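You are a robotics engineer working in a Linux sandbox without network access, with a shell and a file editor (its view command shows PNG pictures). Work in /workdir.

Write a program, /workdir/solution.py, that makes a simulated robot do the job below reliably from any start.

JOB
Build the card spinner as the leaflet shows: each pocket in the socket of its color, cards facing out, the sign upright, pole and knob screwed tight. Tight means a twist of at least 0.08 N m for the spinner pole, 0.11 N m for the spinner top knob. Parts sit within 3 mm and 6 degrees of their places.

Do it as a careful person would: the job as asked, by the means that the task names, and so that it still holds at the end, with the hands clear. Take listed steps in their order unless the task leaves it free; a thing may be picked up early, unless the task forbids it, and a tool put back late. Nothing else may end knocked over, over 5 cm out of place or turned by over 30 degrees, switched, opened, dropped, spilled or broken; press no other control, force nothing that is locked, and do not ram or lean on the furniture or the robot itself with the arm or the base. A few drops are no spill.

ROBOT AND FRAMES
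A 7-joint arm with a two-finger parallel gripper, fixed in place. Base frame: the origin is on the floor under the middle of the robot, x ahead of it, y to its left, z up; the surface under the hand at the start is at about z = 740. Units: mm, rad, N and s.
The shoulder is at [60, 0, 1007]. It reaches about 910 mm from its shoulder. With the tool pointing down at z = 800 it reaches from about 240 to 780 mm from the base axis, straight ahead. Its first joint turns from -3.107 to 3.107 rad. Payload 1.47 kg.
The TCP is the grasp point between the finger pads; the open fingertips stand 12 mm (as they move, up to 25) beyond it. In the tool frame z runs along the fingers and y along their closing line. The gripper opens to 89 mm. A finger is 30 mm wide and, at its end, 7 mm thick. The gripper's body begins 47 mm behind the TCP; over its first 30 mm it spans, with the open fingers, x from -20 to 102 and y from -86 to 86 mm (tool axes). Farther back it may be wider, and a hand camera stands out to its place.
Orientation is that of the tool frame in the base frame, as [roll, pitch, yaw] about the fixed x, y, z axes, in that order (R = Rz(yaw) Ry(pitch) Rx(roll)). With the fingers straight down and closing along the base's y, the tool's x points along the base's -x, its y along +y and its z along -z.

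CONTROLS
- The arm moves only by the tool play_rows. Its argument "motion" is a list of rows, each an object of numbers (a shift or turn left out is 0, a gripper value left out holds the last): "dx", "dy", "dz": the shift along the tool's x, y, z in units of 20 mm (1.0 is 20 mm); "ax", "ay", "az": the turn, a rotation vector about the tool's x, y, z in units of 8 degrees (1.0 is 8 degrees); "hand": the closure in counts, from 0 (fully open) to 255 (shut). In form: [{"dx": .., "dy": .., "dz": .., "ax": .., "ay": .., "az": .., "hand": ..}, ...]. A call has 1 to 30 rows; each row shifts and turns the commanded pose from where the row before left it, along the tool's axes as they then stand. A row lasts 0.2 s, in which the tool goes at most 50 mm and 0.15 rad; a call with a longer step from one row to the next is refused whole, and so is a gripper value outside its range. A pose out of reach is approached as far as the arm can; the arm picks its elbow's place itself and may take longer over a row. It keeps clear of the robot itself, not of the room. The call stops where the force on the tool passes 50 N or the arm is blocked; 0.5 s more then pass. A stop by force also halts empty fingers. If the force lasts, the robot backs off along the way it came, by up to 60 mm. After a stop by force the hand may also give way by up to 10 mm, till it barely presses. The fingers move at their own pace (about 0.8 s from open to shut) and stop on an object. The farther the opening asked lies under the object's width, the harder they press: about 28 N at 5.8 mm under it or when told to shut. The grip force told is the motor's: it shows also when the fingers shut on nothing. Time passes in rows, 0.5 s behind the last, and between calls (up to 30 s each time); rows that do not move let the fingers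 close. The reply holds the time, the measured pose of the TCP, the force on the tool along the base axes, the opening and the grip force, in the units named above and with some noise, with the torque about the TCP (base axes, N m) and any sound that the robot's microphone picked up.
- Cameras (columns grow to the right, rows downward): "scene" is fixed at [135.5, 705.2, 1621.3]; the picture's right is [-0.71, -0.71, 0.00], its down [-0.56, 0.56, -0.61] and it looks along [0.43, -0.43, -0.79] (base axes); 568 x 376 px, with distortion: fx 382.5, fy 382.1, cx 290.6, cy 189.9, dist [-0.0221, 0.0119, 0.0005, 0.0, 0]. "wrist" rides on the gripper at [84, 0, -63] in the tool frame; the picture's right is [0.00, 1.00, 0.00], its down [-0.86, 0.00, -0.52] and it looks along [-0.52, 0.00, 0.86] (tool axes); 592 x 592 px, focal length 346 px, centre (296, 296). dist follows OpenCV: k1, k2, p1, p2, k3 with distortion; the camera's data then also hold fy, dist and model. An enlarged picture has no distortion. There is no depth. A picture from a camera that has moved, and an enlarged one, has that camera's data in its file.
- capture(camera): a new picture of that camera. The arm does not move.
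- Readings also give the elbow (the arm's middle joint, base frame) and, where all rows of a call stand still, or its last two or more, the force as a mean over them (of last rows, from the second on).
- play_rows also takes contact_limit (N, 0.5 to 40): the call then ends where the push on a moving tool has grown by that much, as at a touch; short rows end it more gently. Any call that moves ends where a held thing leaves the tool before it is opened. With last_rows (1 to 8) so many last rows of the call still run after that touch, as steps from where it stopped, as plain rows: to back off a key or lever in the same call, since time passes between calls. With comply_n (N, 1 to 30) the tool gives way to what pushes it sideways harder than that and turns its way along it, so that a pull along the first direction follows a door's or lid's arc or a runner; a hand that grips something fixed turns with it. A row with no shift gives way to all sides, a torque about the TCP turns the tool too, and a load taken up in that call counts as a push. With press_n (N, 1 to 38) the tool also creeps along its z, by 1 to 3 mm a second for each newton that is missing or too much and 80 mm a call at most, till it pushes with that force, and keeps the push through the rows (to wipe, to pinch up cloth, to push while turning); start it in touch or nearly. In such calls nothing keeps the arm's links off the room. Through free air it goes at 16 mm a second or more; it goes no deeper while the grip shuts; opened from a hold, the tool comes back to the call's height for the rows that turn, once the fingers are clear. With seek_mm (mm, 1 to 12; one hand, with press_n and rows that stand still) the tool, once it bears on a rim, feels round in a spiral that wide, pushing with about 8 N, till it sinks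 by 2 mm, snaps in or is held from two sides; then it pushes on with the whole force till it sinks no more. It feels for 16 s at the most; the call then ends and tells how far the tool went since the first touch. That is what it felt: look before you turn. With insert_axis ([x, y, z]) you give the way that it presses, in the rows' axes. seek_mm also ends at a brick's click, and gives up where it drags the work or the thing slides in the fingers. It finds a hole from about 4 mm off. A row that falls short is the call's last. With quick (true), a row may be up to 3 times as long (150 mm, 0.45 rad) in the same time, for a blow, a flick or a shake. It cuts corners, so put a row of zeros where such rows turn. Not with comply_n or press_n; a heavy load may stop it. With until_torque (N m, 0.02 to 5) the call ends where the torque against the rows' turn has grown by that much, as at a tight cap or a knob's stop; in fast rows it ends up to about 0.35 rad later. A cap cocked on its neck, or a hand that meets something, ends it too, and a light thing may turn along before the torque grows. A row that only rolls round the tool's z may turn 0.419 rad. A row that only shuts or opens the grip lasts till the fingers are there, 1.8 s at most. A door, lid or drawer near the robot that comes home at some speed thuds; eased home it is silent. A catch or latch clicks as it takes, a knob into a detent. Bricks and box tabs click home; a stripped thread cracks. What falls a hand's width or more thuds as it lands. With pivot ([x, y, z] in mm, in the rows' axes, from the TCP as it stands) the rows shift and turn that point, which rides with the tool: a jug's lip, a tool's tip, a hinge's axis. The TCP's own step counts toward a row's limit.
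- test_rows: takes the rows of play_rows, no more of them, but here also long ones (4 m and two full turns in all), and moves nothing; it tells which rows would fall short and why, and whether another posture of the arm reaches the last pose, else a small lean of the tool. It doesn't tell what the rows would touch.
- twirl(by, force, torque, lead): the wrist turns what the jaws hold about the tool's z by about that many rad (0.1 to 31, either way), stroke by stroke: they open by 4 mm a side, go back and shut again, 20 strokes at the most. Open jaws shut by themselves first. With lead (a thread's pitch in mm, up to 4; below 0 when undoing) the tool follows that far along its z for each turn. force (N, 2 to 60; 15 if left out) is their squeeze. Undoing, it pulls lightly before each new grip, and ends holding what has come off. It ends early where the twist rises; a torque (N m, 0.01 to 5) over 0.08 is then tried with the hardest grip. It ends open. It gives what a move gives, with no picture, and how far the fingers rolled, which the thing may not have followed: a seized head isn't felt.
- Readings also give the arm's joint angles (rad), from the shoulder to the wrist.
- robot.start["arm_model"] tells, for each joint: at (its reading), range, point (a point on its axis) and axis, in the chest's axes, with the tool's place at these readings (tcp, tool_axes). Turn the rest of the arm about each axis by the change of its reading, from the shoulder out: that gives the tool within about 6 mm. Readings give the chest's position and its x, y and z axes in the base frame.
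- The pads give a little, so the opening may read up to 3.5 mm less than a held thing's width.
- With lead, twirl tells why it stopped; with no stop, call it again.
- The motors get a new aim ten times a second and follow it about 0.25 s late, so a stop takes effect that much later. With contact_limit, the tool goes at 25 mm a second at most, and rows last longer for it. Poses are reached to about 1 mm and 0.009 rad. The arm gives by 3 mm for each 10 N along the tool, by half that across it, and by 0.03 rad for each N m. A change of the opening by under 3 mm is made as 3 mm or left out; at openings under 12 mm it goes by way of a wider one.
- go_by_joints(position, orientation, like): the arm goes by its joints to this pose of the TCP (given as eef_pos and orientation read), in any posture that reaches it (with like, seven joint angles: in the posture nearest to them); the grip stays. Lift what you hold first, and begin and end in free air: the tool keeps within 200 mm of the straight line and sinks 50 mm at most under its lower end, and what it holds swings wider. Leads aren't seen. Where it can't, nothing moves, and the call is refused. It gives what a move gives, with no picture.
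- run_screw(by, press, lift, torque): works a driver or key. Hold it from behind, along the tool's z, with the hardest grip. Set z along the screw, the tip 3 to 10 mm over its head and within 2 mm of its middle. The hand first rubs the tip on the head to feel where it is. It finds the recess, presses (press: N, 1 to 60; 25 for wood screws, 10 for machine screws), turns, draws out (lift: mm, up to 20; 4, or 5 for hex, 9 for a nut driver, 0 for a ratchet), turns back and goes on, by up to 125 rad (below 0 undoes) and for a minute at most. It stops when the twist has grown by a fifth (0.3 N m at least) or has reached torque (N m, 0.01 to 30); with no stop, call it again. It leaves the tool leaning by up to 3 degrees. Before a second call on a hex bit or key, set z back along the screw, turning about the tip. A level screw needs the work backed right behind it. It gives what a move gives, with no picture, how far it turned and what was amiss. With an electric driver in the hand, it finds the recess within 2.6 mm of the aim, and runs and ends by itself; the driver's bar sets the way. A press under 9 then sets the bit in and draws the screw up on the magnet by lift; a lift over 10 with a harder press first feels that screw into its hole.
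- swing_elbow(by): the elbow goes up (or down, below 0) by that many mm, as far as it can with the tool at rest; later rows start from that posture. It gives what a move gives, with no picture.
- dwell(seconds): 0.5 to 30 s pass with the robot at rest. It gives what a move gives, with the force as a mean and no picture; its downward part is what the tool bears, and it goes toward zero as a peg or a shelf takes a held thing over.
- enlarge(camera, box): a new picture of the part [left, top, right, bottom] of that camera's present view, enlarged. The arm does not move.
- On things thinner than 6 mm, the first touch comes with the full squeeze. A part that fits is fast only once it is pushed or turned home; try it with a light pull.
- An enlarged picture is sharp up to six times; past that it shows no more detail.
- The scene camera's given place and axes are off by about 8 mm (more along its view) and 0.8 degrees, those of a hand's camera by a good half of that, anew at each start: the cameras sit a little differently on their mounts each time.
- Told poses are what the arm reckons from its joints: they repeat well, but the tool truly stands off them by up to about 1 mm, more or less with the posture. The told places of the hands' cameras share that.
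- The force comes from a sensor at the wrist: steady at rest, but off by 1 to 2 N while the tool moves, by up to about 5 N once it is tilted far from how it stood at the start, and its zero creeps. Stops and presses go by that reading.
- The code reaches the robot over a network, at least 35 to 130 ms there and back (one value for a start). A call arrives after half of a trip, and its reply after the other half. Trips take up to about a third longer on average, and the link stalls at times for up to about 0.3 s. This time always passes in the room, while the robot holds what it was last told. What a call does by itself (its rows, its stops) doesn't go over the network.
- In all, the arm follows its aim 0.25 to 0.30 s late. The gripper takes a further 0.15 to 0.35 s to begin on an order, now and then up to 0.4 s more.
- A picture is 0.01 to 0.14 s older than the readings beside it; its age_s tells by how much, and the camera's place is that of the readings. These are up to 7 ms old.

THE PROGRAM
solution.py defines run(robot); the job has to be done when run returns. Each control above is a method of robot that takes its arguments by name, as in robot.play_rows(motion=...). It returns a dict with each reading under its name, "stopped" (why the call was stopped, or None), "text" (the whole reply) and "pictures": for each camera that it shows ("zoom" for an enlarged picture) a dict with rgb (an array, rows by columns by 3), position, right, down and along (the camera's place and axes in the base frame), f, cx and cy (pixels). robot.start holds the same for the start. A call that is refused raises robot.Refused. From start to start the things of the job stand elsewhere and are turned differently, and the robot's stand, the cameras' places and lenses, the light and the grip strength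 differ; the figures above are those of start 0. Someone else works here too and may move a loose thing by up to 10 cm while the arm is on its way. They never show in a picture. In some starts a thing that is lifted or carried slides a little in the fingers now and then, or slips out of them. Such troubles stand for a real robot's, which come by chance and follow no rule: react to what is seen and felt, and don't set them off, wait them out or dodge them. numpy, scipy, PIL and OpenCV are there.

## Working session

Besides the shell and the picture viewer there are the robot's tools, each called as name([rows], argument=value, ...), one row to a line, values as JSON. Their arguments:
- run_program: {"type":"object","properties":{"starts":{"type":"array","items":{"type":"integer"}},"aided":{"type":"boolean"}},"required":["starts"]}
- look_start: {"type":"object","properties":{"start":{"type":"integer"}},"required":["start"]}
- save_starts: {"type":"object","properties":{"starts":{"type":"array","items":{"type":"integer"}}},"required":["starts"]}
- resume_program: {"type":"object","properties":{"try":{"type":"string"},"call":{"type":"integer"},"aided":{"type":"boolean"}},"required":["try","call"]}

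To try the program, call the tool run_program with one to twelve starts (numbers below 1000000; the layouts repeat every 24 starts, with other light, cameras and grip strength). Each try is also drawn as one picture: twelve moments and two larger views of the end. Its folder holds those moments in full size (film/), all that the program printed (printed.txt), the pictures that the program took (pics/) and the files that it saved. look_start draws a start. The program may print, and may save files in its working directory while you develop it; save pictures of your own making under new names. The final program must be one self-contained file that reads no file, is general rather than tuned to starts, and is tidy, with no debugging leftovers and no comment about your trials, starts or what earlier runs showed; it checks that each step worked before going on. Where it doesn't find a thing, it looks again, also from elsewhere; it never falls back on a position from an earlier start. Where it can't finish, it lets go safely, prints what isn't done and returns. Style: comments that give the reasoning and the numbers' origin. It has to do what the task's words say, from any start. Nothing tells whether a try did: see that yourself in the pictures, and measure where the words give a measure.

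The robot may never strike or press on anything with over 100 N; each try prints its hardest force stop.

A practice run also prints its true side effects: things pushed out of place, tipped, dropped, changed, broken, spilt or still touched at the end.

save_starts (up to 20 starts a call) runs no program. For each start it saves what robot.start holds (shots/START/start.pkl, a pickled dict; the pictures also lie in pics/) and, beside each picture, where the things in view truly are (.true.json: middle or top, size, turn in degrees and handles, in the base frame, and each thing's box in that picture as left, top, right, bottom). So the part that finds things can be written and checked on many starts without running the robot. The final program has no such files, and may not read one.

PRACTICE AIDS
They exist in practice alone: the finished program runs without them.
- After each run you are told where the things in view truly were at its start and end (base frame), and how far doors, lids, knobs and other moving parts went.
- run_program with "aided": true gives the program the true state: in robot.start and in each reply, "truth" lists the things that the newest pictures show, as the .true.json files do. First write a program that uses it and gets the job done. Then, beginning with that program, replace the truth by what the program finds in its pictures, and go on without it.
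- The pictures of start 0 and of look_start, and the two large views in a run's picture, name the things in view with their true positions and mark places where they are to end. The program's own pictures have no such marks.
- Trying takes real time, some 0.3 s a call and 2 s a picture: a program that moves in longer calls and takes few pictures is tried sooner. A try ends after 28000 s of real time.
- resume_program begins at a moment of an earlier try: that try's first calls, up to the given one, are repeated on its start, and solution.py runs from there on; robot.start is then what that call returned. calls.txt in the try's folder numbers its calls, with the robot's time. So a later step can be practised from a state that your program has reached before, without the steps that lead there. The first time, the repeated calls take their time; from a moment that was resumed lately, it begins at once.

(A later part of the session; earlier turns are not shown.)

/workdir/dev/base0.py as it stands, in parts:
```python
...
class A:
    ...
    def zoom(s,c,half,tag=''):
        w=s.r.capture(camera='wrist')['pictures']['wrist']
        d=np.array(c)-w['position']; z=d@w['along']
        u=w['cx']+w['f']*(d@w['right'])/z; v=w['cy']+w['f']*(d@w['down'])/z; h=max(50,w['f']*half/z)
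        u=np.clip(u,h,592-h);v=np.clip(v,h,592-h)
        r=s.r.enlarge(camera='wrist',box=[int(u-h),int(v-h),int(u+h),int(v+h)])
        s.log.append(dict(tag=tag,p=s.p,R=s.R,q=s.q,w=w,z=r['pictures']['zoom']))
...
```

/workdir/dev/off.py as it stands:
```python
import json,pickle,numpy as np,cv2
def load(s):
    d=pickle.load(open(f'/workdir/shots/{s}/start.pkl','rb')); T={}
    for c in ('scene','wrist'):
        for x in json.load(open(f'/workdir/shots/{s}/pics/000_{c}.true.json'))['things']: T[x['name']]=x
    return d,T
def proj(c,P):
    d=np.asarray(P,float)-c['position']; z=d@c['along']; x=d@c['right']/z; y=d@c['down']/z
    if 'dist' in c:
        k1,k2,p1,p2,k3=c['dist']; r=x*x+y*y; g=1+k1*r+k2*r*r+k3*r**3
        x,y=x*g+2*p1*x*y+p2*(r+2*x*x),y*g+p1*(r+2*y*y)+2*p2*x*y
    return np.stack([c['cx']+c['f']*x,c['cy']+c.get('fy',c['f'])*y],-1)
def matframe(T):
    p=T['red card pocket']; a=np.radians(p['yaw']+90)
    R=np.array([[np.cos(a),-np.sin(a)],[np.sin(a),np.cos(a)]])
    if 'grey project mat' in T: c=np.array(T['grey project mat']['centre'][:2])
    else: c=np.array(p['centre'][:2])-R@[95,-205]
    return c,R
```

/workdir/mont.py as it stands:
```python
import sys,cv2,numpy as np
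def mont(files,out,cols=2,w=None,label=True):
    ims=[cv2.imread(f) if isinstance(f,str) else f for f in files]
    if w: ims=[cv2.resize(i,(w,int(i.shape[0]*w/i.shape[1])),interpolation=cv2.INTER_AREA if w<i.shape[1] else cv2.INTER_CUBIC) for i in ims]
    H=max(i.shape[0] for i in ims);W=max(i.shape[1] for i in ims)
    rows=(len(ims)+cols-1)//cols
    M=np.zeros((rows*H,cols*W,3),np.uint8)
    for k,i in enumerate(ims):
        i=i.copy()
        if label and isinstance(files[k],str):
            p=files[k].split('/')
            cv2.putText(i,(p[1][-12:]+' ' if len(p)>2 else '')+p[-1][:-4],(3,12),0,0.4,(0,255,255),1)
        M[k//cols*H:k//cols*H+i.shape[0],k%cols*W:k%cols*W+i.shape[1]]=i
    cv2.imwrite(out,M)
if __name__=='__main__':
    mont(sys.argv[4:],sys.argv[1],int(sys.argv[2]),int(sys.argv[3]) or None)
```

```bash
cd /workdir && cat dev/exp4.py dev/t9.py dev/lib.py dev/tail.py
```

```text
MAT_HALF = np.array([210.0, 400.0])
def find_mat(views):
    lines = [grid_lines(view, 700) for view in views]
    angle = grid_heading(np.concatenate([headings for _, headings in lines]))
    ticks = np.arange(-1300, 1300, 5.0)
    cells = np.stack(np.meshgrid(ticks, ticks, [MAT_TOP], indexing="ij"), -1)[:, :, 0] @ about_z(angle).T
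    votes, seen = np.zeros((2,) + cells.shape[:2])
    for view, (uv, headings) in zip(views, lines):
        smooth = cv2.GaussianBlur(view.log, (0, 0), 2.5)
        colour = np.median(sample(smooth, uv[None, abs(wrap(4 * (headings - angle))) < 0.3])[0], axis=0)
        off = sample(smooth, view.project(cells)) - colour
        like = (abs(off.mean(-1)) < 0.25) & (np.ptp(off, axis=-1) < 0.07)
        shown = view.shows(cells) & (view.project(cells)[..., 1] < 370)
        votes += shown * np.where(like, 1.0, -0.5)
        seen += shown
    votes /= np.maximum(seen, 1)
    # The robot stands before one of the long sides, which tells when only one end is seen.
    found = []
    for quarter in range(4):
        axes = about_z(angle + quarter * np.pi / 2)
        box = ndimage.uniform_filter(votes, (161, 85) if quarter % 2 else (85, 161))
        middle = cells[box > 0.99 * box.max()].mean(0)
        found.append((box.max() * (1 + 0.3 * np.cos(heading(middle) - heading(axes[:, 0]))), middle, axes))
    return max(found, key=lambda f: f[0])[1:]

def run(robot):
    a = Arm(robot)
    def out(p): return heading(p - a.shoulder)
    views = []
    def look():
        r = robot.capture(camera='wrist'); views.append(View(r['pictures']['wrist']))
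    def pulled(p, R):
        p = p.copy()
        while a.posture(p, R)[0] > 635: p -= 5 * unit((p - a.shoulder) * [1, 1, 0])
        return p
    v0 = View(robot.start['pictures']['wrist'])
    c, M = find_mat([v0]); print('mat', c, heading(M[:, 0]))
    home = c + M @ [-130, 0, 300]; R = hand_axes(out(home), 0.3)
    a.move(home)
    a.read(robot.go_by_joints(position=home.tolist(), orientation=Rotation.from_matrix(R).as_euler('xyz').tolist(), like=a.posture(home, R)[1].tolist())); a.forget_aim()
    print(a.joints, a.posture(home, R)[1], a.reply['stopped'])
    def overview(x, y, h):
        eye = c + M @ [x, y, h]; R = hand_axes(out(eye) + 0.6 * wrap(heading(M[:, 0]) - out(eye)), 0.54)
        a.move(pulled(eye - R @ [84, 0, -63], R), R); a.rest(); look(); print(a.joints, a.posture(a.p, a.R)[1], a.reply['elbow'], a.reply['stopped'])
    overview(-80, 0, 390)
    c, M = find_mat([v0] + views); print('mat', c, heading(M[:, 0]))
    overview(-80, -260, 390); overview(-80, 260, 390)
    spot = c + M @ [-50, 110, 175]
    for y, l in ((2, 0), (0, -.4), (-2, 0), (0, .4)):
        a.move(spot, hand_axes(out(spot) + y, l)); a.rest(); look()
    print(a.joints, a.posture(a.p, a.R)[1], a.reply['elbow'])
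    print('cal', calibrate(views), 'near only', calibrate(views[3:]))
    c, M = find_mat(views); print('mat', c, heading(M[:, 0]))
from lib import *
import time
DB=pickle.load(open('/workdir/tmp/db.pkl','rb'))
X,Y=np.eye(3)[:2]
def lying(*v): return [turn(np.radians(a)) for a in v]
ST={POLE:(None,[(np.eye(3),1),(turn([0,np.pi/2,0]),24)]),KNOB:('odd',[(turn([0,-np.pi/2,0]),12),(np.eye(3),1),(turn([0,-2.2,0]),12)]),TURNTABLE:('wood',[(np.eye(3),24)]),FOOT:('black',[(np.eye(3),1)]),HOLDER:('wood',[(np.eye(3),24)])}
for sh,c in ((RING,'orange'),(COLLAR,'brass'),(PLATE,'brown'),(DRUM,'pink')): ST[sh]=(c,[(np.eye(3),1),(turn([0,np.pi/2,0]),12)])
for c,sh in POCKETS.items(): ST[sh]=(c,[(np.eye(3),24),(turn([-np.pi/2,0,0]),24),(turn([np.pi/2,0,0]),24)])
def seeds(shape,colour,views,others,c,M,z,n=5):
    xs,ys=np.arange(-235,245,4.),np.arange(-500,500,4.)
    cells=c+np.stack(np.meshgrid(xs,ys,[0],indexing='ij'),-1)[:,:,0]@M.T
    cells[...,2]=z+min(np.ptp(shape.corners,axis=0))/2*(2 if shape in POCKETS.values() else 1)
    votes,seen=np.zeros((2,)+cells.shape[:2])
    for v in views:
        m=np.ones(v.rgb.shape[:2],np.uint8)
        for t in [*others,*v.hand]:
            for corners in t.shape.pieces:
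                P=t.to_world(corners[0])
                if (v.depth(P)>5).all(): cv2.fillConvexPoly(m,cv2.convexHull(np.clip(v.project(P),-5e3,5e3).astype(np.int32)),0)
        m=cv2.erode(m,np.ones((5,5))).astype(np.float32)
        uv=v.project(cells); ok=v.shows(cells)*sample(m,uv)
        votes+=ok*sample(v.paint(colour),uv); seen+=ok
    heat=ndimage.gaussian_filter(votes/np.maximum(seen,1),shape.radius/4/2.2)
    pk=np.argwhere((heat==ndimage.maximum_filter(heat,7))&(heat>.04)); pk=pk[np.argsort(-heat[tuple(pk.T)])][:n]
    return cells[tuple(pk.T)]
def search(shape,views,others,c,M,z):
    colour,stances=ST[shape]; S=seeds(shape,colour,views,others,c,M,z,8 if colour=='odd' else 4); best=(0,None,0,0,0)
    for R,ny in stances:
        for k,s in enumerate(S):
            cand=[]
            for yaw in np.arange(ny)*2*np.pi/ny:
                t=Thing(shape,[0,0,0],about_z(yaw)@R); t=t.moved(s-t.middle); t=t.moved([0,0,z-t.heights[0]])
                cand.append(best_shift(t,views,others,lattice(X,Y,min(30,shape.radius*.6+8),3 if shape.radius>25 else 2)))
            cand.sort(key=lambda c:-c[0])
            for sc,t in cand[:2]:
                t1=fit(t,views,others,np.array([5,5,.3,.003,.003,.2]),spreads=(4,3,2.5,2,1.5,1,1))
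                t2=fit(t,views,others,np.array([5,5,5,.2,.2,.2]),spreads=(5,4,3,3,2.5,2,1.5,1,1))
                for tt,pen in ((t1,0),(t2,.07)):
                    e,ln=edge_support(tt,views,others); e*=ln/(ln+20); pt=paint_support(tt,views,others)[0]
                    ALL.append((round(e+.5*pt-pen,2),tt))
                    if e+.5*pt-pen>best[0]: best=(e+.5*pt-pen,tt,e,pt,k+.5*(pen>0))
    return best
exec(open('/workdir/dev/exp4.py').read().split('def run')[0])
def getviews(d):
    pics,z,a,T=DB[d]; vs=[View(p,hand_at(tp,tR,89)[:2]) for p,tp,tR in pics]
    for v in vs:
        uv,h=grid_lines(v,600); v.grey=np.median(sample(cv2.GaussianBlur(v.log,(0,0),2.5),uv[None,abs(wrap(4*(h-a)))<.3])[0],axis=0)
    return vs,z,T
if __name__=='__main__':
  for d in list(DB)[int(sys.argv[1]):int(sys.argv[2])]:
    vs,z,T=getviews(d); c,M=find_mat(vs[:4]); vs=vs[1:4]; found={}; t0=time.time(); line=[]
    for n in ['spinner foot','spinner turntable']+[k+' card pocket' for k in POCKETS]+['pole peg holder','bearing ring','sign drum','sign plate','brass collar','spinner top knob']:
        ALL=[]
        sc,t,e,pt,k=search(NAMES[n],vs,list(found.values()),c,M,z); found[n]=t; tr=true_thing(T[n],z-749)
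        if n=='pole peg holder': found['pole']=Thing(POLE,t.p+[0,0,12])
        err=np.linalg.norm(t.middle-tr.middle); ang=np.degrees(angle_between(t.R[:,2],tr.R[:,2]) if 'pocket' not in n and 'table' not in n else np.linalg.norm(turn_of(t.R@tr.R.T)))
        far=max([s for s,x in ALL if np.linalg.norm(x.middle-tr.middle)>20],default=0)
        line.append('%s %.2f/%.2f(%.2f) k%s d%.1f a%.0f'%(n.split()[-1 if 'pocket' not in n else 0][:5],e,pt,far,k,err,ang))
    print(d[-2:],'%.0fs'%(time.time()-t0),' | '.join(line),flush=True)
import sys,glob,pickle,json
sys.path.insert(0,'/workdir'); sys.path.insert(0,'/workdir/dev')
from mont import mont
from off import load,matframe
for _f in sorted(glob.glob('/workdir/src/*.py')): exec(compile(open(_f).read(),_f,'exec'))
np.set_printoptions(precision=2,suppress=True,linewidth=170)
def rlog(r): return pickle.load(open(glob.glob(f'/workdir/runs/{r:03d}_*/log.pkl')[0],'rb'))
def rect(view,o,ex,ey,hx,hy,s=6,step=5):
    X,Y=np.meshgrid(np.arange(-hx,hx,1/s)+.5/s,np.arange(hy,-hy,-1/s)-.5/s)
    im=sample(view.rgb,view.project(np.array(o)+X[...,None]*ex+Y[...,None]*ey))[...,::-1].copy()
    for x in range(-hx//step*step,hx,step):
        u=int((x+hx)*s); cv2.line(im,(u,0),(u,8),(0,0,255)); 
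        if x%(2*step)==0: cv2.putText(im,str(x),(u-8,20),0,.4,(0,0,255))
        for y in range(-hy//step*step,hy,step): cv2.circle(im,(u,int((hy-y)*s)),1,(255,0,255),-1)
    for y in range(-hy//step*step,hy,step):
        if y%(2*step)==0: cv2.putText(im,str(y),(2,int((hy-y)*s)+4),0,.4,(0,0,255))
    return im
NAMES={'spinner foot':FOOT,'bearing ring':RING,'spinner turntable':TURNTABLE,'brass collar':COLLAR,'spinner pole':POLE,'sign plate':PLATE,'sign drum':DRUM,'spinner top knob':KNOB,'pole peg holder':HOLDER,**{c+' card pocket':s for c,s in POCKETS.items()}}
def true_thing(x,dz=0):
    sh=NAMES[x['name']]; R=about_z(np.radians(x['yaw']))
    if sh is KNOB and x['tilt']>10: R=R@turn([0,-np.radians(x['tilt']),0])
    t=Thing(sh,[0,0,0],R); t=t.moved(np.array(x['centre'])-t.middle)
    if x['tilt']<3: t.p[2]=x['foot_top_z'][0]
    t.p[2]+=dz
    return t
def things_of(T): return {n:true_thing(x) for n,x in T.items() if n in NAMES}
MOUNTS=pickle.load(open('/workdir/dev/mounts.pkl','rb'))
def draw(view,things,others=(),s=1,im=None,hand=False,col=(0,255,0)):
    if im is None: im=cv2.resize(view.rgb[...,::-1],None,fx=s,fy=s,interpolation=cv2.INTER_CUBIC)
    for t in things:
        P,n,w=outline(t,view,[o for o in list(things)+list(others) if o is not t])
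        for u in view.project(P)*s: cv2.circle(im,(int(u[0]),int(u[1])),0 if s<2 else 1,col,-1)
    if hand:
        h=view.hand; view.hand=[]
        for t in h:
            P,n,w=outline(t,view,[o for o in h if o is not t])
            for u in view.project(P)*s: cv2.circle(im,(int(u[0]),int(u[1])),1,(0,255,255),-1)
        view.hand=h
    return im
def crop(view,t,others=(),size=300,things=None,margin=1.25):
    c=view.project(t.middle); r=view.f*t.shape.radius/view.depth(t.middle)*margin; s=size/(2*r)
    A=np.array([[s,0,size/2-c[0]*s+s/2-.5],[0,s,size/2-c[1]*s+s/2-.5]])
    im=cv2.warpAffine(view.rgb[...,::-1].copy(),A,(size,size),flags=cv2.INTER_CUBIC)
    for k,x in enumerate(things or [t]):
        P,n,w=outline(x,view,others)
        for u in (view.project(P)-c)*s+size/2: cv2.circle(im,(int(u[0]),int(u[1])),0 if size<400 else 1,[(0,255,0),(255,0,255),(0,255,255)][k%3],-1)
    return im
def put(im,txt,y=12): cv2.putText(im,txt,(2,y),0,.42,(0,0,0),3); cv2.putText(im,txt,(2,y),0,.42,(255,255,255),1); return im
def eview(e,mount,k='w'): return View(e[k],hand_at(e['p'],e['R'],e.get('o',89))[:2],mount)
def run_dir(r,s=None): return sorted(glob.glob(f'/workdir/runs/{r:03d}_start{"*" if s is None else s}'))
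def load_run(d):
    """list of dicts: pic, p, R, o, T (truth so far), call"""
    L=pickle.load(open(d+'/log.pkl','rb')); files=sorted(glob.glob(d+'/pics/*.png'),key=lambda f:int(f.split('/')[-1].split('_')[0])); files=[f for f in files if not f.split('/')[-1].startswith('000_')]
    out=[]; T={}; k=0
    for i,(name,kw,e) in enumerate(L):
        if 'eef_pos' in e: p=np.array(e['eef_pos']); R=Rotation.from_euler('xyz',e['orientation']).as_matrix(); o=e['opening']
        t=e.get('truth',[]); t=t['things'] if isinstance(t,dict) else t
        T={**T,**{x['name']:x for x in t}}
        for c,pic in (e.get('pictures') or {}).items():
            if 'rgb' not in pic:
                pic=dict(pic); pic['rgb']=cv2.imread(files[k])[...,::-1].copy(); k+=1
            out.append(dict(cam=c if c!='zoom' else 'zoom '+kw['camera'],w=pic,p=p,R=R,o=o,T=T,now={x['name'] for x in t},call=i))
    return out
def survey_views(d):
    E=[e for e in load_run(d) if e['cam']=='wrist']; vs=[eview(e,np.zeros(6)) for e in E[:8]]
    m,z,a,sh=calibrate(vs[1:]); [v.remount(m) for v in vs]
    return vs,z,a,E[7]['T']


# ================= development logger
import pickle, time as _time, traceback
np.set_printoptions(precision=2, suppress=True, linewidth=170)
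LOG = []
class _Proxy:
    def __init__(s, r):
        s._r = r; s.start = r.start; s.Refused = r.Refused; s._keep('start', {}, r.start, True)
    def _keep(s, name, kw, reply, full=False):
        e = dict(reply)
        if e.get('pictures') and not full:
            e['pictures'] = {c: {k: v for k, v in p.items() if k != 'rgb'} for c, p in e['pictures'].items()}
        LOG.append((name, kw, e))
    def __getattr__(s, name):
        f = getattr(s._r, name)
        def call(**kw):
            try:
                reply = f(**kw)
            except s.Refused as e:
                print('   REFUSED', name, e); raise
            s._keep(name, kw, reply); return reply
        return call
_run = run
def run(robot):
    import sys, io
    t = _time.time(); c = _time.process_time(); real = sys.stdout; sys.stdout = open('out.txt', 'w', buffering=1)
    try: _run(_Proxy(robot))
    except Exception: traceback.print_exc(file=sys.stdout)
    finally:
        sys.stdout.close(); sys.stdout = real
        pickle.dump(LOG, open('log.pkl', 'wb'))
        for l in open('out.txt').read().split('\n')[-2:]: print(l[:200])
        print('calls', len(LOG), 'real %.0f cpu %.0f' % (_time.time() - t, _time.process_time() - c))
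```

```bash
cd /workdir && cat dev/exphead.py dev/exp3.py dev/exp2.py; cat dev/exp1.py; cat mont.py pp.sh; ls runs/011_start24 runs/011_start24/pics | head -60
```

```text
import pickle
np.set_printoptions(precision=2,suppress=True,linewidth=160)
LOG=[]
def run(robot):
    try: run2(robot)
    finally: pickle.dump(LOG,open('log.pkl','wb'))
def run2(robot):
    a=Arm(robot); T={}
    def upd(r):
        t=r.get('truth',[]); t=t['things'] if isinstance(t,dict) else t
        for x in t: T[x['name']]=x
    upd(robot.start)
    def say(tag):
        r=a.reply; extra=[l for l in r['text'].split('\n') if l.split(':')[0] not in ('time','eef_pos','orientation','contact_force','wrist_torque','opening','finger_force','joint angles','elbow','chest position','chest axes',"joints allow a turn about the tool's z of")]
        print(tag,a.p,'F',a.force,'Tq',r['wrist_torque'],'o',a.opening,r['finger_force'],'t',r['time'],extra if extra else '')
    def pic(tag,c=None,half=40):
        r=robot.capture(camera='wrist'); upd(r); w=r['pictures']['wrist']; e=dict(tag=tag,p=a.p,R=a.R,o=a.opening,w=w,T=dict(T))
        if c is not None:
            d=np.array(c)-w['position']; z=d@w['along']
            u=w['cx']+w['f']*(d@w['right'])/z; v=w['cy']+w['f']*(d@w['down'])/z; h=min(295,max(50,w['f']*half/z))
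            u=np.clip(u,h,592-h);v=np.clip(v,h,592-h)
            e['z']=robot.enlarge(camera='wrist',box=[int(u-h),int(v-h),int(u+h),int(v+h)])['pictures']['zoom']
        LOG.append(e)
    def C(n): return np.array(T[n]['centre'])
    def out(p): return heading(p-a.shoulder)
    def travel(p,R,z=980):
        a.move([*a.aim_p[:2],max(z,a.aim_p[2])]); a.move([*p[:2],max(z,p[2])],R); a.move(p,R)
        print('   q',a.joints,'want',a.posture(p,R)[1],'elbow',a.reply['elbow'])
    def pick(n,width,tipz,R=None,xy=None,z=980):
        c=C(n) if xy is None else xy; R=hand_axes(out(c)) if R is None else R
        g=np.array([*c[:2],tipz])-R[:,2]*finger_reach(width)
        a.set_fingers(min(89,width+16)); travel(g+[0,0,55],R,z); pic('hover '+n,C(n),max(T[n]['size'])*.6+10)
        a.move(g+[0,0,14],R); a.settle(g+[0,0,14],R); a.move(a.aim_p-[0,0,14],step=4,contact_limit=5); say('down')
        a.set_fingers(0); a.rest(2); say('shut '+n); gp=a.p.copy()
        a.move(a.aim_p+[0,0,40],step=15); a.rest(3); say('lift'); pic('held '+n,C(n)+[0,0,40],max(T[n]['size'])*.6+10)
        return gp
    def insert(n,xy,R,z0,z1,width,z=980,let=True):
        p=np.array([*xy[:2],z0]); travel(p+[0,0,30],R,z); pic('above '+n,p-[0,0,20],45); a.move(p,R); a.settle(p,R); say('settled')
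        a.move([*a.aim_p[:2],z1-3],step=4,contact_limit=4); say('touch (want %.1f)'%z1)
        if a.p[2]>z1+2.5:
            a.rest(3,press_n=8,seek_mm=3); say('seek')
            a.move([*a.aim_p[:2],z1-3],step=4,contact_limit=4); say('touch')
        if let:
            a.set_fingers(width+10); say('open'); a.move(a.aim_p+[0,0,60]); pic('placed '+n,[*xy[:2],z1-20],60); print('   true',T[n])
    def reset():
        q=a.posture(a.p,a.R)[1]; q0=a.joints
        a.read(robot.go_by_joints(position=a.p.tolist(),orientation=Rotation.from_matrix(a.R).as_euler('xyz').tolist(),like=q.tolist())); a.forget_aim(); print('reset',q0,'->',a.joints,a.reply['time'])
    reset()
    F=np.array([571,159,783.]); ty=np.radians(39)
    T.setdefault('green card pocket',dict(centre=[604,-170,791],size=[68,20,84])); T.setdefault('blue card pocket',dict(centre=[495,-114,791],size=[68,20,84])); T.setdefault('red card pocket',dict(centre=[605,-55,791],size=[68,20,84])); T.setdefault('sign drum',dict(centre=[535,-232,766],size=[48,48,34])); T.setdefault('sign plate',dict(centre=[362,332,753],size=[56,56,9])); T.setdefault('yellow card pocket',dict(centre=[496,1,791],size=[68,20,84]))
    for n,k in (('yellow',0),('blue',2),('red',3),('green',1)):
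        n+=' card pocket'; c=C(n); R=hand_axes(np.pi)
        g=pick(n,68,808,R,c+[-2,0,0],z=1000); ang=ty+k*np.pi/2; e=np.array([np.cos(ang),np.sin(ang),0]); R=hand_axes(ang)
        p=F+e*54.5; p[2]=g[2]+33
        a.move([*a.aim_p[:2],1020]); a.move([*p[:2],1020],R); a.move(p+[0,0,45]); print(a.joints); pic('above '+n,p-[0,0,60],70)
        a.move(p+[0,0,20]); a.settle(p+[0,0,20],R); a.move(a.aim_p-[0,0,26],step=4,contact_limit=5); say('pocket down, want %.1f'%p[2])
        a.set_fingers(80); a.move(a.aim_p+[0,0,60]); pic('placed '+n,[*p[:2],830],70); print(T[n],T['spinner turntable']['yaw'])
        a.move([*a.aim_p[:2],1020])
    RF=hand_axes(out(F))
    def ins(n,g,dz,width):
        p=np.array([*F[:2],g[2]+187]); travel(p+[0,0,30],RF,1000); pic('above '+n,[*F[:2],925],45); a.move(p); a.settle(p,RF)
        a.move([*a.aim_p[:2],g[2]+dz],step=4,contact_limit=4); say('touch, rise %.1f'%(a.p[2]-g[2]))
        a.set_fingers(width+10); a.move(a.aim_p+[0,0,70]); pic('placed '+n,[*F[:2],900],50); print(T[n])
    g=pick('sign plate',56,750.5,z=1000); ins('sign plate',g,120,56)
    g=pick('sign drum',48,762,z=1000); ins('sign drum',g,120,48)
    K=C('spinner top knob'); ky=np.radians(T['spinner top knob']['yaw']); neck=np.array([np.cos(ky),np.sin(ky),0]); head=K-neck*3.3
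    R=hand_axes(ky+np.pi,-0.7); print('reach',a.posture(head-R[:,2]*16,R)); p=head-R[:,2]*18
    a.set_fingers(44); travel(p+[0,0,60],R,1020); pic('hover knob',K,30); a.move(p+[0,0,10]); a.move(p,step=4,contact_limit=4); say('down'); a.set_fingers(0); a.rest(2); say('shut'); g=a.p
    a.move(p+[0,0,60]); pic('held knob',head+[0,0,60],30)
    R2=hand_axes(ky+np.pi,-0.7+np.pi/2); h2=np.array([470,330,749+21.]); p2=h2-R2[:,2]*18; print(a.posture(p2,R2))
    a.move([400,330,880]); a.move(p2+[0,0,60],R2); print(a.joints); pic('held knob',h2+[0,0,60],30); a.move(p2+[0,0,8]); a.move(p2-[0,0,4],step=3,contact_limit=2); say('stand %.1f'%p2[2])
    a.set_fingers(40); a.move(a.aim_p+[0,0,60]); pic('stood',h2,30); print(T['spinner top knob'])
    g=pick('spinner top knob',28,758,z=900)
    p=np.array([*F[:2],g[2]+187]); travel(p+[0,0,30],RF,1000); pic('above knob',[*F[:2],935],45); a.move(p); a.settle(p,RF)
    a.move([*a.aim_p[:2],g[2]+160],step=4,contact_limit=4); say('touch, rise %.1f'%(a.p[2]-g[2]))
    for tq in (.15,.15,.15,.2,.3,.45,.7):
        a.read(robot.twirl(by=20,force=15,torque=tq,lead=1.25)); a.forget_aim(); say('twirl %.2f'%tq)
        upd(robot.capture(camera='wrist')); upd(robot.capture(camera='scene')); print([(n,T[n]['yaw'],T[n]['foot_top_z']) for n in ('spinner top knob','spinner pole','spinner foot','sign drum')])
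    a.set_fingers(50); a.move(a.aim_p+[0,0,70]); pic('end',[*F[:2],900],100)
    def jq(tag): print(tag,a.p,'q',a.joints,'canon',a.posture(a.p,a.R)[1],'elbow',a.reply['elbow'],'t',a.reply['time'],a.reply['stopped'])
    def spin_to(p,y0,y1):
        n=int(abs(y1-y0)/.1)+1; p0=a.aim_p
        a.play([(p0+(np.array(p)-p0)*k/n,hand_axes(y0+(y1-y0)*k/n)) for k in range(1,n+1)])
    a.move([480,150,1020]); a.move([480,150,1020],hand_axes(0)); jq('start')
    a.move([560,-110,1000],hand_axes(0)); a.move([560,-110,930]); jq('a')
    spin_to([560,-110,930],0,-np.pi); jq('az-.22')
    for y in (-70,-40,0,40,80):
        a.move([560,y,930]); jq('y%d'%y)
    a.move([560,80,860+60]); jq('low')
    a.move([560,80,1000]); spin_to([480,150,1020],-np.pi,0); jq('back')
    a.read(robot.swing_elbow(by=200)); a.forget_aim(); say('swing'); jq('swung')
    a.move([480,150,1020],hand_axes(0)); jq('after')
    sc=View(robot.capture(camera='scene')['pictures']['scene'])
    for y,o in ((0.3+np.pi/2,89),(0.3+np.pi/2,30),(0.3,30),(0.3,89)):
        a.move([420,0,1020],hand_axes(y-0.3+0.9-np.pi/2*(y>1)*2,-0.0)); a.set_fingers(o)
        uv=sc.project(a.p+[0,0,70]); r=robot.enlarge(camera='scene',box=[int(uv[0]-95),int(max(0,uv[1]-63)),int(uv[0]+95),int(max(0,uv[1]-63)+126)])
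        LOG.append(dict(tag='grip',p=a.p,R=a.R,o=a.opening,z=r['pictures']['zoom']))
    a.move([480,150,1020],hand_axes(0)); pic('x')
    K=C('spinner top knob')
    for y,l in ((0.5,0.5),(1.6,0),(-1.6,0),(0.2,-.3)):
        R=hand_axes(y,l); travel(K-R@[0,0,85],R,1000); pic('knob',K,28)
    a.move([400,190,1020],hand_axes(0))
import pickle
np.set_printoptions(precision=2,suppress=True,linewidth=160)
LOG=[]
def run(robot):
    try: run2(robot)
    finally: pickle.dump(LOG,open('log.pkl','wb'))
def run2(robot):
    a=Arm(robot); T={}
    def upd(r):
        t=r.get('truth',[]); t=t['things'] if isinstance(t,dict) else t
        for x in t: T[x['name']]=x
    upd(robot.start)
    def say(tag):
        r=a.reply; extra=[l for l in r['text'].split('\n') if l.split(':')[0] not in ('time','eef_pos','orientation','contact_force','wrist_torque','opening','finger_force','joint angles','elbow','chest position','chest axes',"joints allow a turn about the tool's z of")]
        print(tag,a.p,'F',a.force,'Tq',r['wrist_torque'],'o',a.opening,r['finger_force'],'t',r['time'],extra if extra else '')
    def pic(tag,c=None,half=40):
        r=robot.capture(camera='wrist'); upd(r); w=r['pictures']['wrist']; e=dict(tag=tag,p=a.p,R=a.R,o=a.opening,w=w,T=dict(T))
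        if c is not None:
            d=np.array(c)-w['position']; z=d@w['along']
            u=w['cx']+w['f']*(d@w['right'])/z; v=w['cy']+w['f']*(d@w['down'])/z; h=min(295,max(50,w['f']*half/z))
            u=np.clip(u,h,592-h);v=np.clip(v,h,592-h)
            e['z']=robot.enlarge(camera='wrist',box=[int(u-h),int(v-h),int(u+h),int(v+h)])['pictures']['zoom']
        LOG.append(e)
    def C(n): return np.array(T[n]['centre'])
    def out(p): return heading(p-a.shoulder)
    def travel(p,R,z=980):
        a.move([*a.aim_p[:2],max(z,a.aim_p[2])]); a.move([*p[:2],max(z,p[2])],R); a.move(p,R)
        print('   q',a.joints,'want',a.posture(p,R)[1],'elbow',a.reply['elbow'])
    def pick(n,width,tipz,R=None,xy=None,z=980):
        c=C(n) if xy is None else xy; R=hand_axes(out(c)) if R is None else R
        g=np.array([*c[:2],tipz])-R[:,2]*finger_reach(width)
        a.set_fingers(min(89,width+16)); travel(g+[0,0,55],R,z); pic('hover '+n,C(n),max(T[n]['size'])*.6+10)
        a.move(g+[0,0,14],R); a.settle(g+[0,0,14],R); a.move(a.aim_p-[0,0,14],step=4,contact_limit=5); say('down')
        a.set_fingers(0); a.rest(2); say('shut '+n); gp=a.p.copy()
        a.move(a.aim_p+[0,0,40],step=15); a.rest(3); say('lift'); pic('held '+n,C(n)+[0,0,40],max(T[n]['size'])*.6+10)
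        return gp
    def insert(n,xy,R,z0,z1,width,z=980,let=True):
        p=np.array([*xy[:2],z0]); travel(p+[0,0,30],R,z); pic('above '+n,p-[0,0,20],45); a.move(p,R); a.settle(p,R); say('settled')
        a.move([*a.aim_p[:2],z1-3],step=4,contact_limit=4); say('touch (want %.1f)'%z1)
        if a.p[2]>z1+2.5:
            a.rest(3,press_n=8,seek_mm=3); say('seek')
            a.move([*a.aim_p[:2],z1-3],step=4,contact_limit=4); say('touch')
        if let:
            a.set_fingers(width+10); say('open'); a.move(a.aim_p+[0,0,60]); pic('placed '+n,[*xy[:2],z1-20],60); print('   true',T[n])
    home=np.array([420,200,1000.]); R=hand_axes(out(home))
    a.move([420,200,1030]); 
    a.read(robot.go_by_joints(position=home.tolist(),orientation=Rotation.from_matrix(R).as_euler('xyz').tolist(),like=a.posture(home,R)[1].tolist())); a.forget_aim(); say('home'); print(a.joints,a.posture(home,R)[1])
    for p,y,l in (([420,200,900],0,0),([420,200,900],2,0),([420,200,900],-2,0),([470,250,900],0,.4),([470,250,900],0,-.4)):
        a.move(p,hand_axes(out(home)+y,l)); pic('cal')
    F=C('spinner foot'); RF=hand_axes(out(F))
    travel(F+[0,0,110],RF,900); pic('foot',F,90); pic('foot',F+[0,0,25],25)
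    g=pick('bearing ring',40,750.5,z=900); insert('bearing ring',F,RF,g[2]+74,g[2]+12,40,900)
    g=pick('spinner turntable',26,755.5,z=900); insert('spinner turntable',F,RF,g[2]+74,g[2]+22,26,900)
    g=pick('brass collar',23,750.5,z=900); insert('brass collar',F,RF,g[2]+74,g[2]+41,23,900)
    g=pick('spinner pole',16,820,z=980); insert('spinner pole',F,RF,g[2]+62,g[2]+46,16,let=False)
    for i in range(4):
        a.read(robot.twirl(by=12,force=15,torque=0.1,lead=1.25)); a.forget_aim(); say('twirl'); print(a.joints)
        pic('twirl',F,90); print(T['spinner pole'],T['spinner foot']['yaw'],T['spinner turntable']['yaw'])
        if 'twist' in a.reply['text'] and 'tight' in a.reply['text']: break
    a.set_fingers(40); a.move(a.aim_p+[0,0,90]); pic('end',F,100)
import sys,cv2,numpy as np
def mont(files,out,cols=2,w=None,label=True):
    ims=[cv2.imread(f) if isinstance(f,str) else f for f in files]
    if w: ims=[cv2.resize(i,(w,int(i.shape[0]*w/i.shape[1])),interpolation=cv2.INTER_AREA if w<i.shape[1] else cv2.INTER_CUBIC) for i in ims]
    H=max(i.shape[0] for i in ims);W=max(i.shape[1] for i in ims)
    rows=(len(ims)+cols-1)//cols
    M=np.zeros((rows*H,cols*W,3),np.uint8)
    for k,i in enumerate(ims):
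        i=i.copy()
        if label and isinstance(files[k],str):
            p=files[k].split('/')
            cv2.putText(i,(p[1][-12:]+' ' if len(p)>2 else '')+p[-1][:-4],(3,12),0,0.4,(0,255,255),1)
        M[k//cols*H:k//cols*H+i.shape[0],k%cols*W:k%cols*W+i.shape[1]]=i
    cv2.imwrite(out,M)
if __name__=='__main__':
    mont(sys.argv[4:],sys.argv[1],int(sys.argv[2]),int(sys.argv[3]) or None)
#!/bin/bash
sed 's/stopped in row [0-9]*: the force on the tool changed.*got/CONTACT/; s/; the commanded pose is now the measured one//' $1/printed.txt | cut -c1-${2:-250}
runs/011_start24:
calls.txt
film
film.png
log.pkl
out.txt
pics
printed.txt
solution.py

runs/011_start24/pics:
000_scene.json
000_scene.png
000_wrist.json
000_wrist.png
006_wrist.json
006_wrist.png
010_wrist.json
010_wrist.png
014_wrist.json
014_wrist.png
018_wrist.json
018_wrist.png
022_wrist.json
022_wrist.png
026_wrist.json
026_wrist.png
030_wrist.json
030_wrist.png
```

View /workdir/start0/pics/000_scene.png

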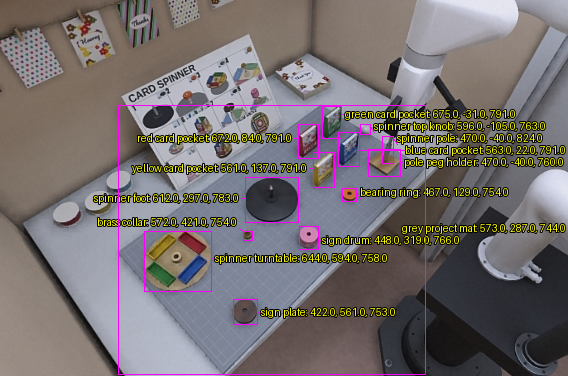

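View /workdir/start0/pics/000_wrist.png

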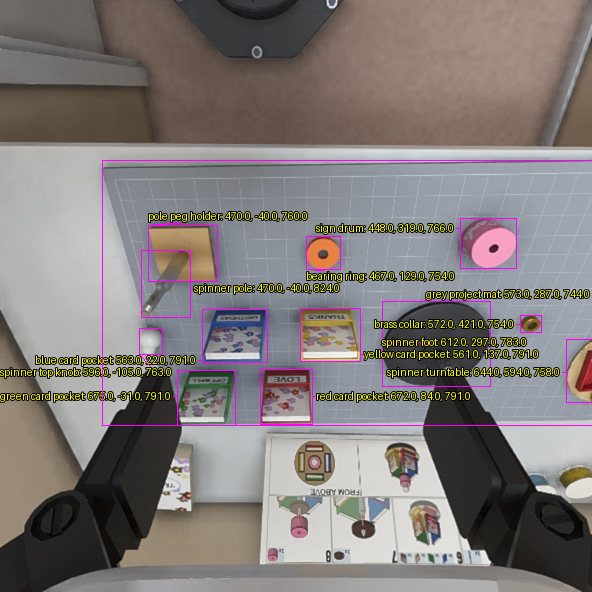

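```bash
cd /workdir && ls runs/003_start0/pics runs/004_start0/pics pics | head -80; cat dev/off.py; cat shots/0/pics/000_scene.true.json | head -50
```

```text
pics:

runs/003_start0/pics:
000_scene.json
000_scene.png
000_wrist.json
000_wrist.png
001_zoom.json
001_zoom.png
002_zoom.json
002_zoom.png
003_zoom.json
003_zoom.png
004_zoom.json
004_zoom.png
005_zoom.json
005_zoom.png
006_zoom.json
006_zoom.png
007_zoom.json
007_zoom.png
008_zoom.json
008_zoom.png

runs/004_start0/pics:
000_scene.json
000_scene.png
000_wrist.json
000_wrist.png
003_wrist.json
003_wrist.png
004_zoom.json
004_zoom.png
006_wrist.json
006_wrist.png
007_zoom.json
007_zoom.png
010_wrist.json
010_wrist.png
011_zoom.json
011_zoom.png
013_wrist.json
013_wrist.png
014_zoom.json
014_zoom.png
017_wrist.json
017_wrist.png
018_zoom.json
018_zoom.png
020_wrist.json
020_wrist.png
021_zoom.json
021_zoom.png
023_wrist.json
023_wrist.png
024_zoom.json
024_zoom.png
027_wrist.json
027_wrist.png
028_zoom.json
028_zoom.png
030_wrist.json
030_wrist.png
031_zoom.json
031_zoom.png
033_wrist.json
033_wrist.png
034_zoom.json
034_zoom.png
037_wrist.json
037_wrist.png
038_zoom.json
038_zoom.png
040_wrist.json
040_wrist.png
041_zoom.json
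041_zoom.png
043_wrist.json
043_wrist.png
044_zoom.json
import json,pickle,numpy as np,cv2
def load(s):
    d=pickle.load(open(f'/workdir/shots/{s}/start.pkl','rb')); T={}
    for c in ('scene','wrist'):
        for x in json.load(open(f'/workdir/shots/{s}/pics/000_{c}.true.json'))['things']: T[x['name']]=x
    return d,T
def proj(c,P):
    d=np.asarray(P,float)-c['position']; z=d@c['along']; x=d@c['right']/z; y=d@c['down']/z
    if 'dist' in c:
        k1,k2,p1,p2,k3=c['dist']; r=x*x+y*y; g=1+k1*r+k2*r*r+k3*r**3
        x,y=x*g+2*p1*x*y+p2*(r+2*x*x),y*g+p1*(r+2*y*y)+2*p2*x*y
    return np.stack([c['cx']+c['f']*x,c['cy']+c.get('fy',c['f'])*y],-1)
def matframe(T):
    p=T['red card pocket']; a=np.radians(p['yaw']+90)
    R=np.array([[np.cos(a),-np.sin(a)],[np.sin(a),np.cos(a)]])
    if 'grey project mat' in T: c=np.array(T['grey project mat']['centre'][:2])
    else: c=np.array(p['centre'][:2])-R@[95,-205]
    return c,R
{"time_s": 0.0, "things": [{"name": "spinner foot", "centre": [612.0, 297.0, 783.0], "size": [150.0, 150.0, 68.0], "yaw": -16.0, "tilt": 0, "foot_top_z": [749.0, 817.0], "box": [245, 177, 298, 222]}, {"name": "bearing ring", "centre": [467.0, 129.0, 754.0], "size": [40.0, 40.0, 10.0], "yaw": 180.0, "tilt": 0, "foot_top_z": [749.0, 759.0], "box": [342, 188, 356, 201]}, {"name": "spinner turntable", "centre": [644.0, 594.0, 758.0], "size": [168.0, 168.0, 19.0], "yaw": 9.0, "tilt": 0, "foot_top_z": [749.0, 768.0], "box": [144, 231, 211, 291]}, {"name": "brass collar", "centre": [572.0, 421.0, 754.0], "size": [23.0, 23.0, 10.0], "yaw": -29.0, "tilt": 0, "foot_top_z": [749.0, 758.0], "box": [243, 231, 252, 240]}, {"name": "red card pocket", "centre": [672.0, 84.0, 791.0], "size": [68.0, 20.0, 84.0], "yaw": -89.0, "tilt": 0, "foot_top_z": [749.0, 833.0], "box":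 [298, 124, 318, 158]}, {"name": "yellow card pocket", "centre": [561.0, 137.0, 791.0], "size": [68.0, 20.0, 84.0], "yaw": -89.0, "tilt": 0, "foot_top_z": [749.0, 833.0], "box": [313, 152, 334, 187]}, {"name": "green card pocket", "centre": [675.0, -31.0, 791.0], "size": [68.0, 20.0, 84.0], "yaw": -89.0, "tilt": 0, "foot_top_z": [749.0, 833.0], "box": [322, 106, 341, 138]}, {"name": "blue card pocket", "centre": [563.0, 22.0, 791.0], "size": [68.0, 20.0, 84.0], "yaw": -89.0, "tilt": 0, "foot_top_z": [749.0, 833.0], "box": [338, 132, 359, 166]}, {"name": "sign plate", "centre": [422.0, 561.0, 753.0], "size": [56.0, 56.0, 9.0], "yaw": -75.0, "tilt": 0, "foot_top_z": [749.0, 758.0], "box": [233, 299, 257, 324]}, {"name": "sign drum", "centre": [448.0, 319.0, 766.0], "size": [48.0, 48.0, 34.0], "yaw": 66.0, "tilt": 0, "foot_top_z": [749.0, 783.0], "box": [299, 226, 318, 249]}, {"name": "spinner pole", "centre": [470.0, -40.0, 824.0], "size": [16.0, 16.0, 125.0], "yaw": -89.0, "tilt": 0, "foot_top_z": [761.0, 886.0], "box": [382, 136, 393, 163]}, {"name": "spinner top knob", "centre": [596.0, -105.0, 763.0], "size": [28.0, 28.0, 35.0], "yaw": -18.0, "tilt": 90, "foot_top_z": [749.0, 777.0], "box": [360, 124, 370, 134]}, {"name": "pole peg holder", "centre": [470.0, -40.0, 760.0], "size": [70.0, 70.0, 22.0], "yaw": -89.0, "tilt": 0, "foot_top_z": [749.0, 770.0], "box": [368, 149, 400, 176]}, {"name": "grey project mat", "centre": [573.0, 287.0, 744.0], "size": [800.0, 420.0, 9.0], "yaw": -89.0, "tilt": 0, "foot_top_z": [740.0, 749.0], "box": [118, 105, 425, 374]}]}
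```

```bash
cd /workdir && python3 -c "
from mont import mont
import glob
f=sorted(glob.glob('runs/003_start0/pics/*zoom.png'))
mont(f[:4],'tmp/a.png',2,700)
"; cat > dev/lay.py <<'EOF'
from lib import *
N=['spinner foot','spinner turntable','bearing ring','brass collar','sign plate','sign drum','spinner top knob']
for s in range(24):
    d,T=load(s); c,R=matframe(T); sh=np.array([60,0.])
    print(s,'mat',c.round(),'%.0f'%np.degrees(np.arctan2(R[1,0],R[0,0])),'sh',((sh-c)@R).round(),' '.join('%s(%d,%d|%d)'%(n.split()[-1][:4],*((np.array(T[n]['centre'][:2])-c)@R),np.linalg.norm(np.array(T[n]['centre'][:2])-sh)) if n in T else n[:6]+'?' for n in N))
EOF
cd dev && python3 lay.py
```

```text
0 mat [573. 287.] 1 sh [-518. -278.] foot(39,9|626) turn(76,305|833) ring(-108,-156|426) coll(1,133|662) plat(-146,276|667) drum(-124,34|502) knob(16,-392|546)
1 mat [630. 258.] 0 sh [-570. -258.] foot(-34,13|600) turn(79,241|818) ring(-194,-186|382) coll(-204,14|456) plat(-185,192|592) drum(35,-304|606) knob(-46,-342|530)
2 mat [359. 381.] 46 sh [-482.  -50.] foot(-20,-24|461) turn(113,241|662) ring(-117,223|455) coll(-79,363|576) plat(-187,58|313) drum(167,-114|652) knob(-177,-288|386)
3 mat [628. 221.] 0 sh [-568. -221.] foot(38,13|649) turn(73,321|839) ring(-181,36|464) coll(-178,341|684) plat(-105,258|666) drum(-147,-56|452) knob(-122,84|540)
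4 mat [572. 310.] 0 sh [-512. -310.] foot(92,-4|677) turn(117,203|811) ring(-168,65|508) coll(-139,-7|480) plat(-86,347|783) drum(-118,169|620) knob(-47,-421|478)
5 mat [568. 170.] -1 sh [-505. -178.] foot(55,64|610) turn(47,314|740) ring(-146,83|444) coll(75,196|691) plat(-189,317|587) drum(-151,-117|358) knob(152,-181|657)
6 mat [579. 189.] -1 sh [-515. -198.] foot(19,-18|564) turn(36,309|748) ring(-201,107|437) coll(-164,15|410) plat(-114,197|563) drum(-162,-409|411) knob(132,-131|651)
7 mat [516. 297.] 0 sh [-456. -297.] foot(110,-28|626) turn(45,280|764) ring(-168,-8|408) coll(-104,-2|459) plat(-154,347|711) drum(23,-380|486) knob(-163,-74|368)
8 mat [616. 163.] -1 sh [-553. -172.] foot(-94,2|490) turn(81,225|748) ring(86,67|682) coll(-133,150|529) plat(-183,252|562) drum(143,-44|707) knob(133,-233|688)
9 mat [571. 151.] 1 sh [-514. -142.] foot(0,0|532) turn(40,272|692) ring(-115,48|441) coll(-188,33|369) plat(-139,246|539) drum(-164,-235|361) knob(-162,-131|351)
10 mat [632. 230.] 0 sh [-572. -230.] foot(-7,24|619) turn(59,291|818) ring(-188,86|497) coll(-205,170|542) plat(-120,210|630) drum(143,63|772) knob(-182,-164|395)
11 mat [521. 221.] 1 sh [-465. -213.] foot(125,22|635) turn(37,299|717) ring(-189,-151|281) coll(38,173|634) plat(-126,126|478) drum(13,-411|518) knob(-137,0|391)
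12 mat [613. 180.] 0 sh [-553. -180.] foot(-16,-20|560) turn(76,237|754) ring(-125,92|507) coll(-192,258|567) plat(-141,347|668) drum(176,-116|731) knob(-85,-137|469)
13 mat [573. 239.] -1 sh [-508. -248.] foot(-7,118|620) turn(46,309|785) ring(-81,-184|431) coll(-184,-89|360) plat(-163,359|698) drum(-154,9|437) knob(28,-392|555)
14 mat [566. 220.] -1 sh [-502. -228.] foot(0,0|551) turn(36,328|774) ring(-195,-114|326) coll(-143,190|551) plat(-116,316|667) drum(121,-108|634) knob(187,-137|695)
15 mat [512. 151.] 0 sh [-452. -151.] foot(59,8|535) turn(42,290|662) ring(-100,388|643) coll(-117,-33|355) plat(-150,181|448) drum(23,-383|528) knob(-137,41|368)
16 mat [573. 189.] -2 sh [-506. -207.] foot(-1,0|545) turn(51,237|713) ring(-172,1|393) coll(150,11|692) plat(-133,385|699) drum(11,-340|535) knob(-60,-239|446)
17 mat [573. 307.] -1 sh [-507. -316.] foot(-140,4|486) turn(75,211|785) ring(40,-105|586) coll(30,65|659) plat(-196,308|697) drum(36,-276|544) knob(15,-31|595)
18 mat [519. 179.] -1 sh [-456. -187.] foot(-136,18|379) turn(65,193|645) ring(156,39|652) coll(-180,-95|290) plat(-138,262|550) drum(-81,-197|374) knob(38,-187|494)
19 mat [628. 233.] 0 sh [-568. -233.] foot(0,0|613) turn(66,269|808) ring(-84,380|781) coll(-173,-45|437) plat(-169,296|662) drum(-64,-230|504) knob(-177,-293|395)
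20 mat [522. 260.] 0 sh [-462. -260.] foot(-46,-11|484) turn(119,280|793) ring(94,-59|591) coll(163,117|729) plat(-136,294|642) drum(-14,116|584) knob(-174,-379|311)
21 mat [614. 159.] 0 sh [-554. -159.] foot(135,6|708) turn(91,223|749) ring(-165,65|448) coll(-193,347|621) plat(-85,22|502) drum(60,-128|614) knob(38,-366|627)
22 mat [579. 295.] -1 sh [-514. -304.] foot(0,0|596) turn(-18,350|821) ring(-174,240|642) coll(-150,-16|463) plat(-157,53|504) drum(144,-40|709) knob(147,-229|664)
23 mat [578. 340.] 0 sh [-518. -340.] foot(0,0|619) turn(23,334|864) ring(14,194|753) coll(-126,-59|482) plat(-192,173|607) drum(12,-373|531) knob(-196,-352|322)
```

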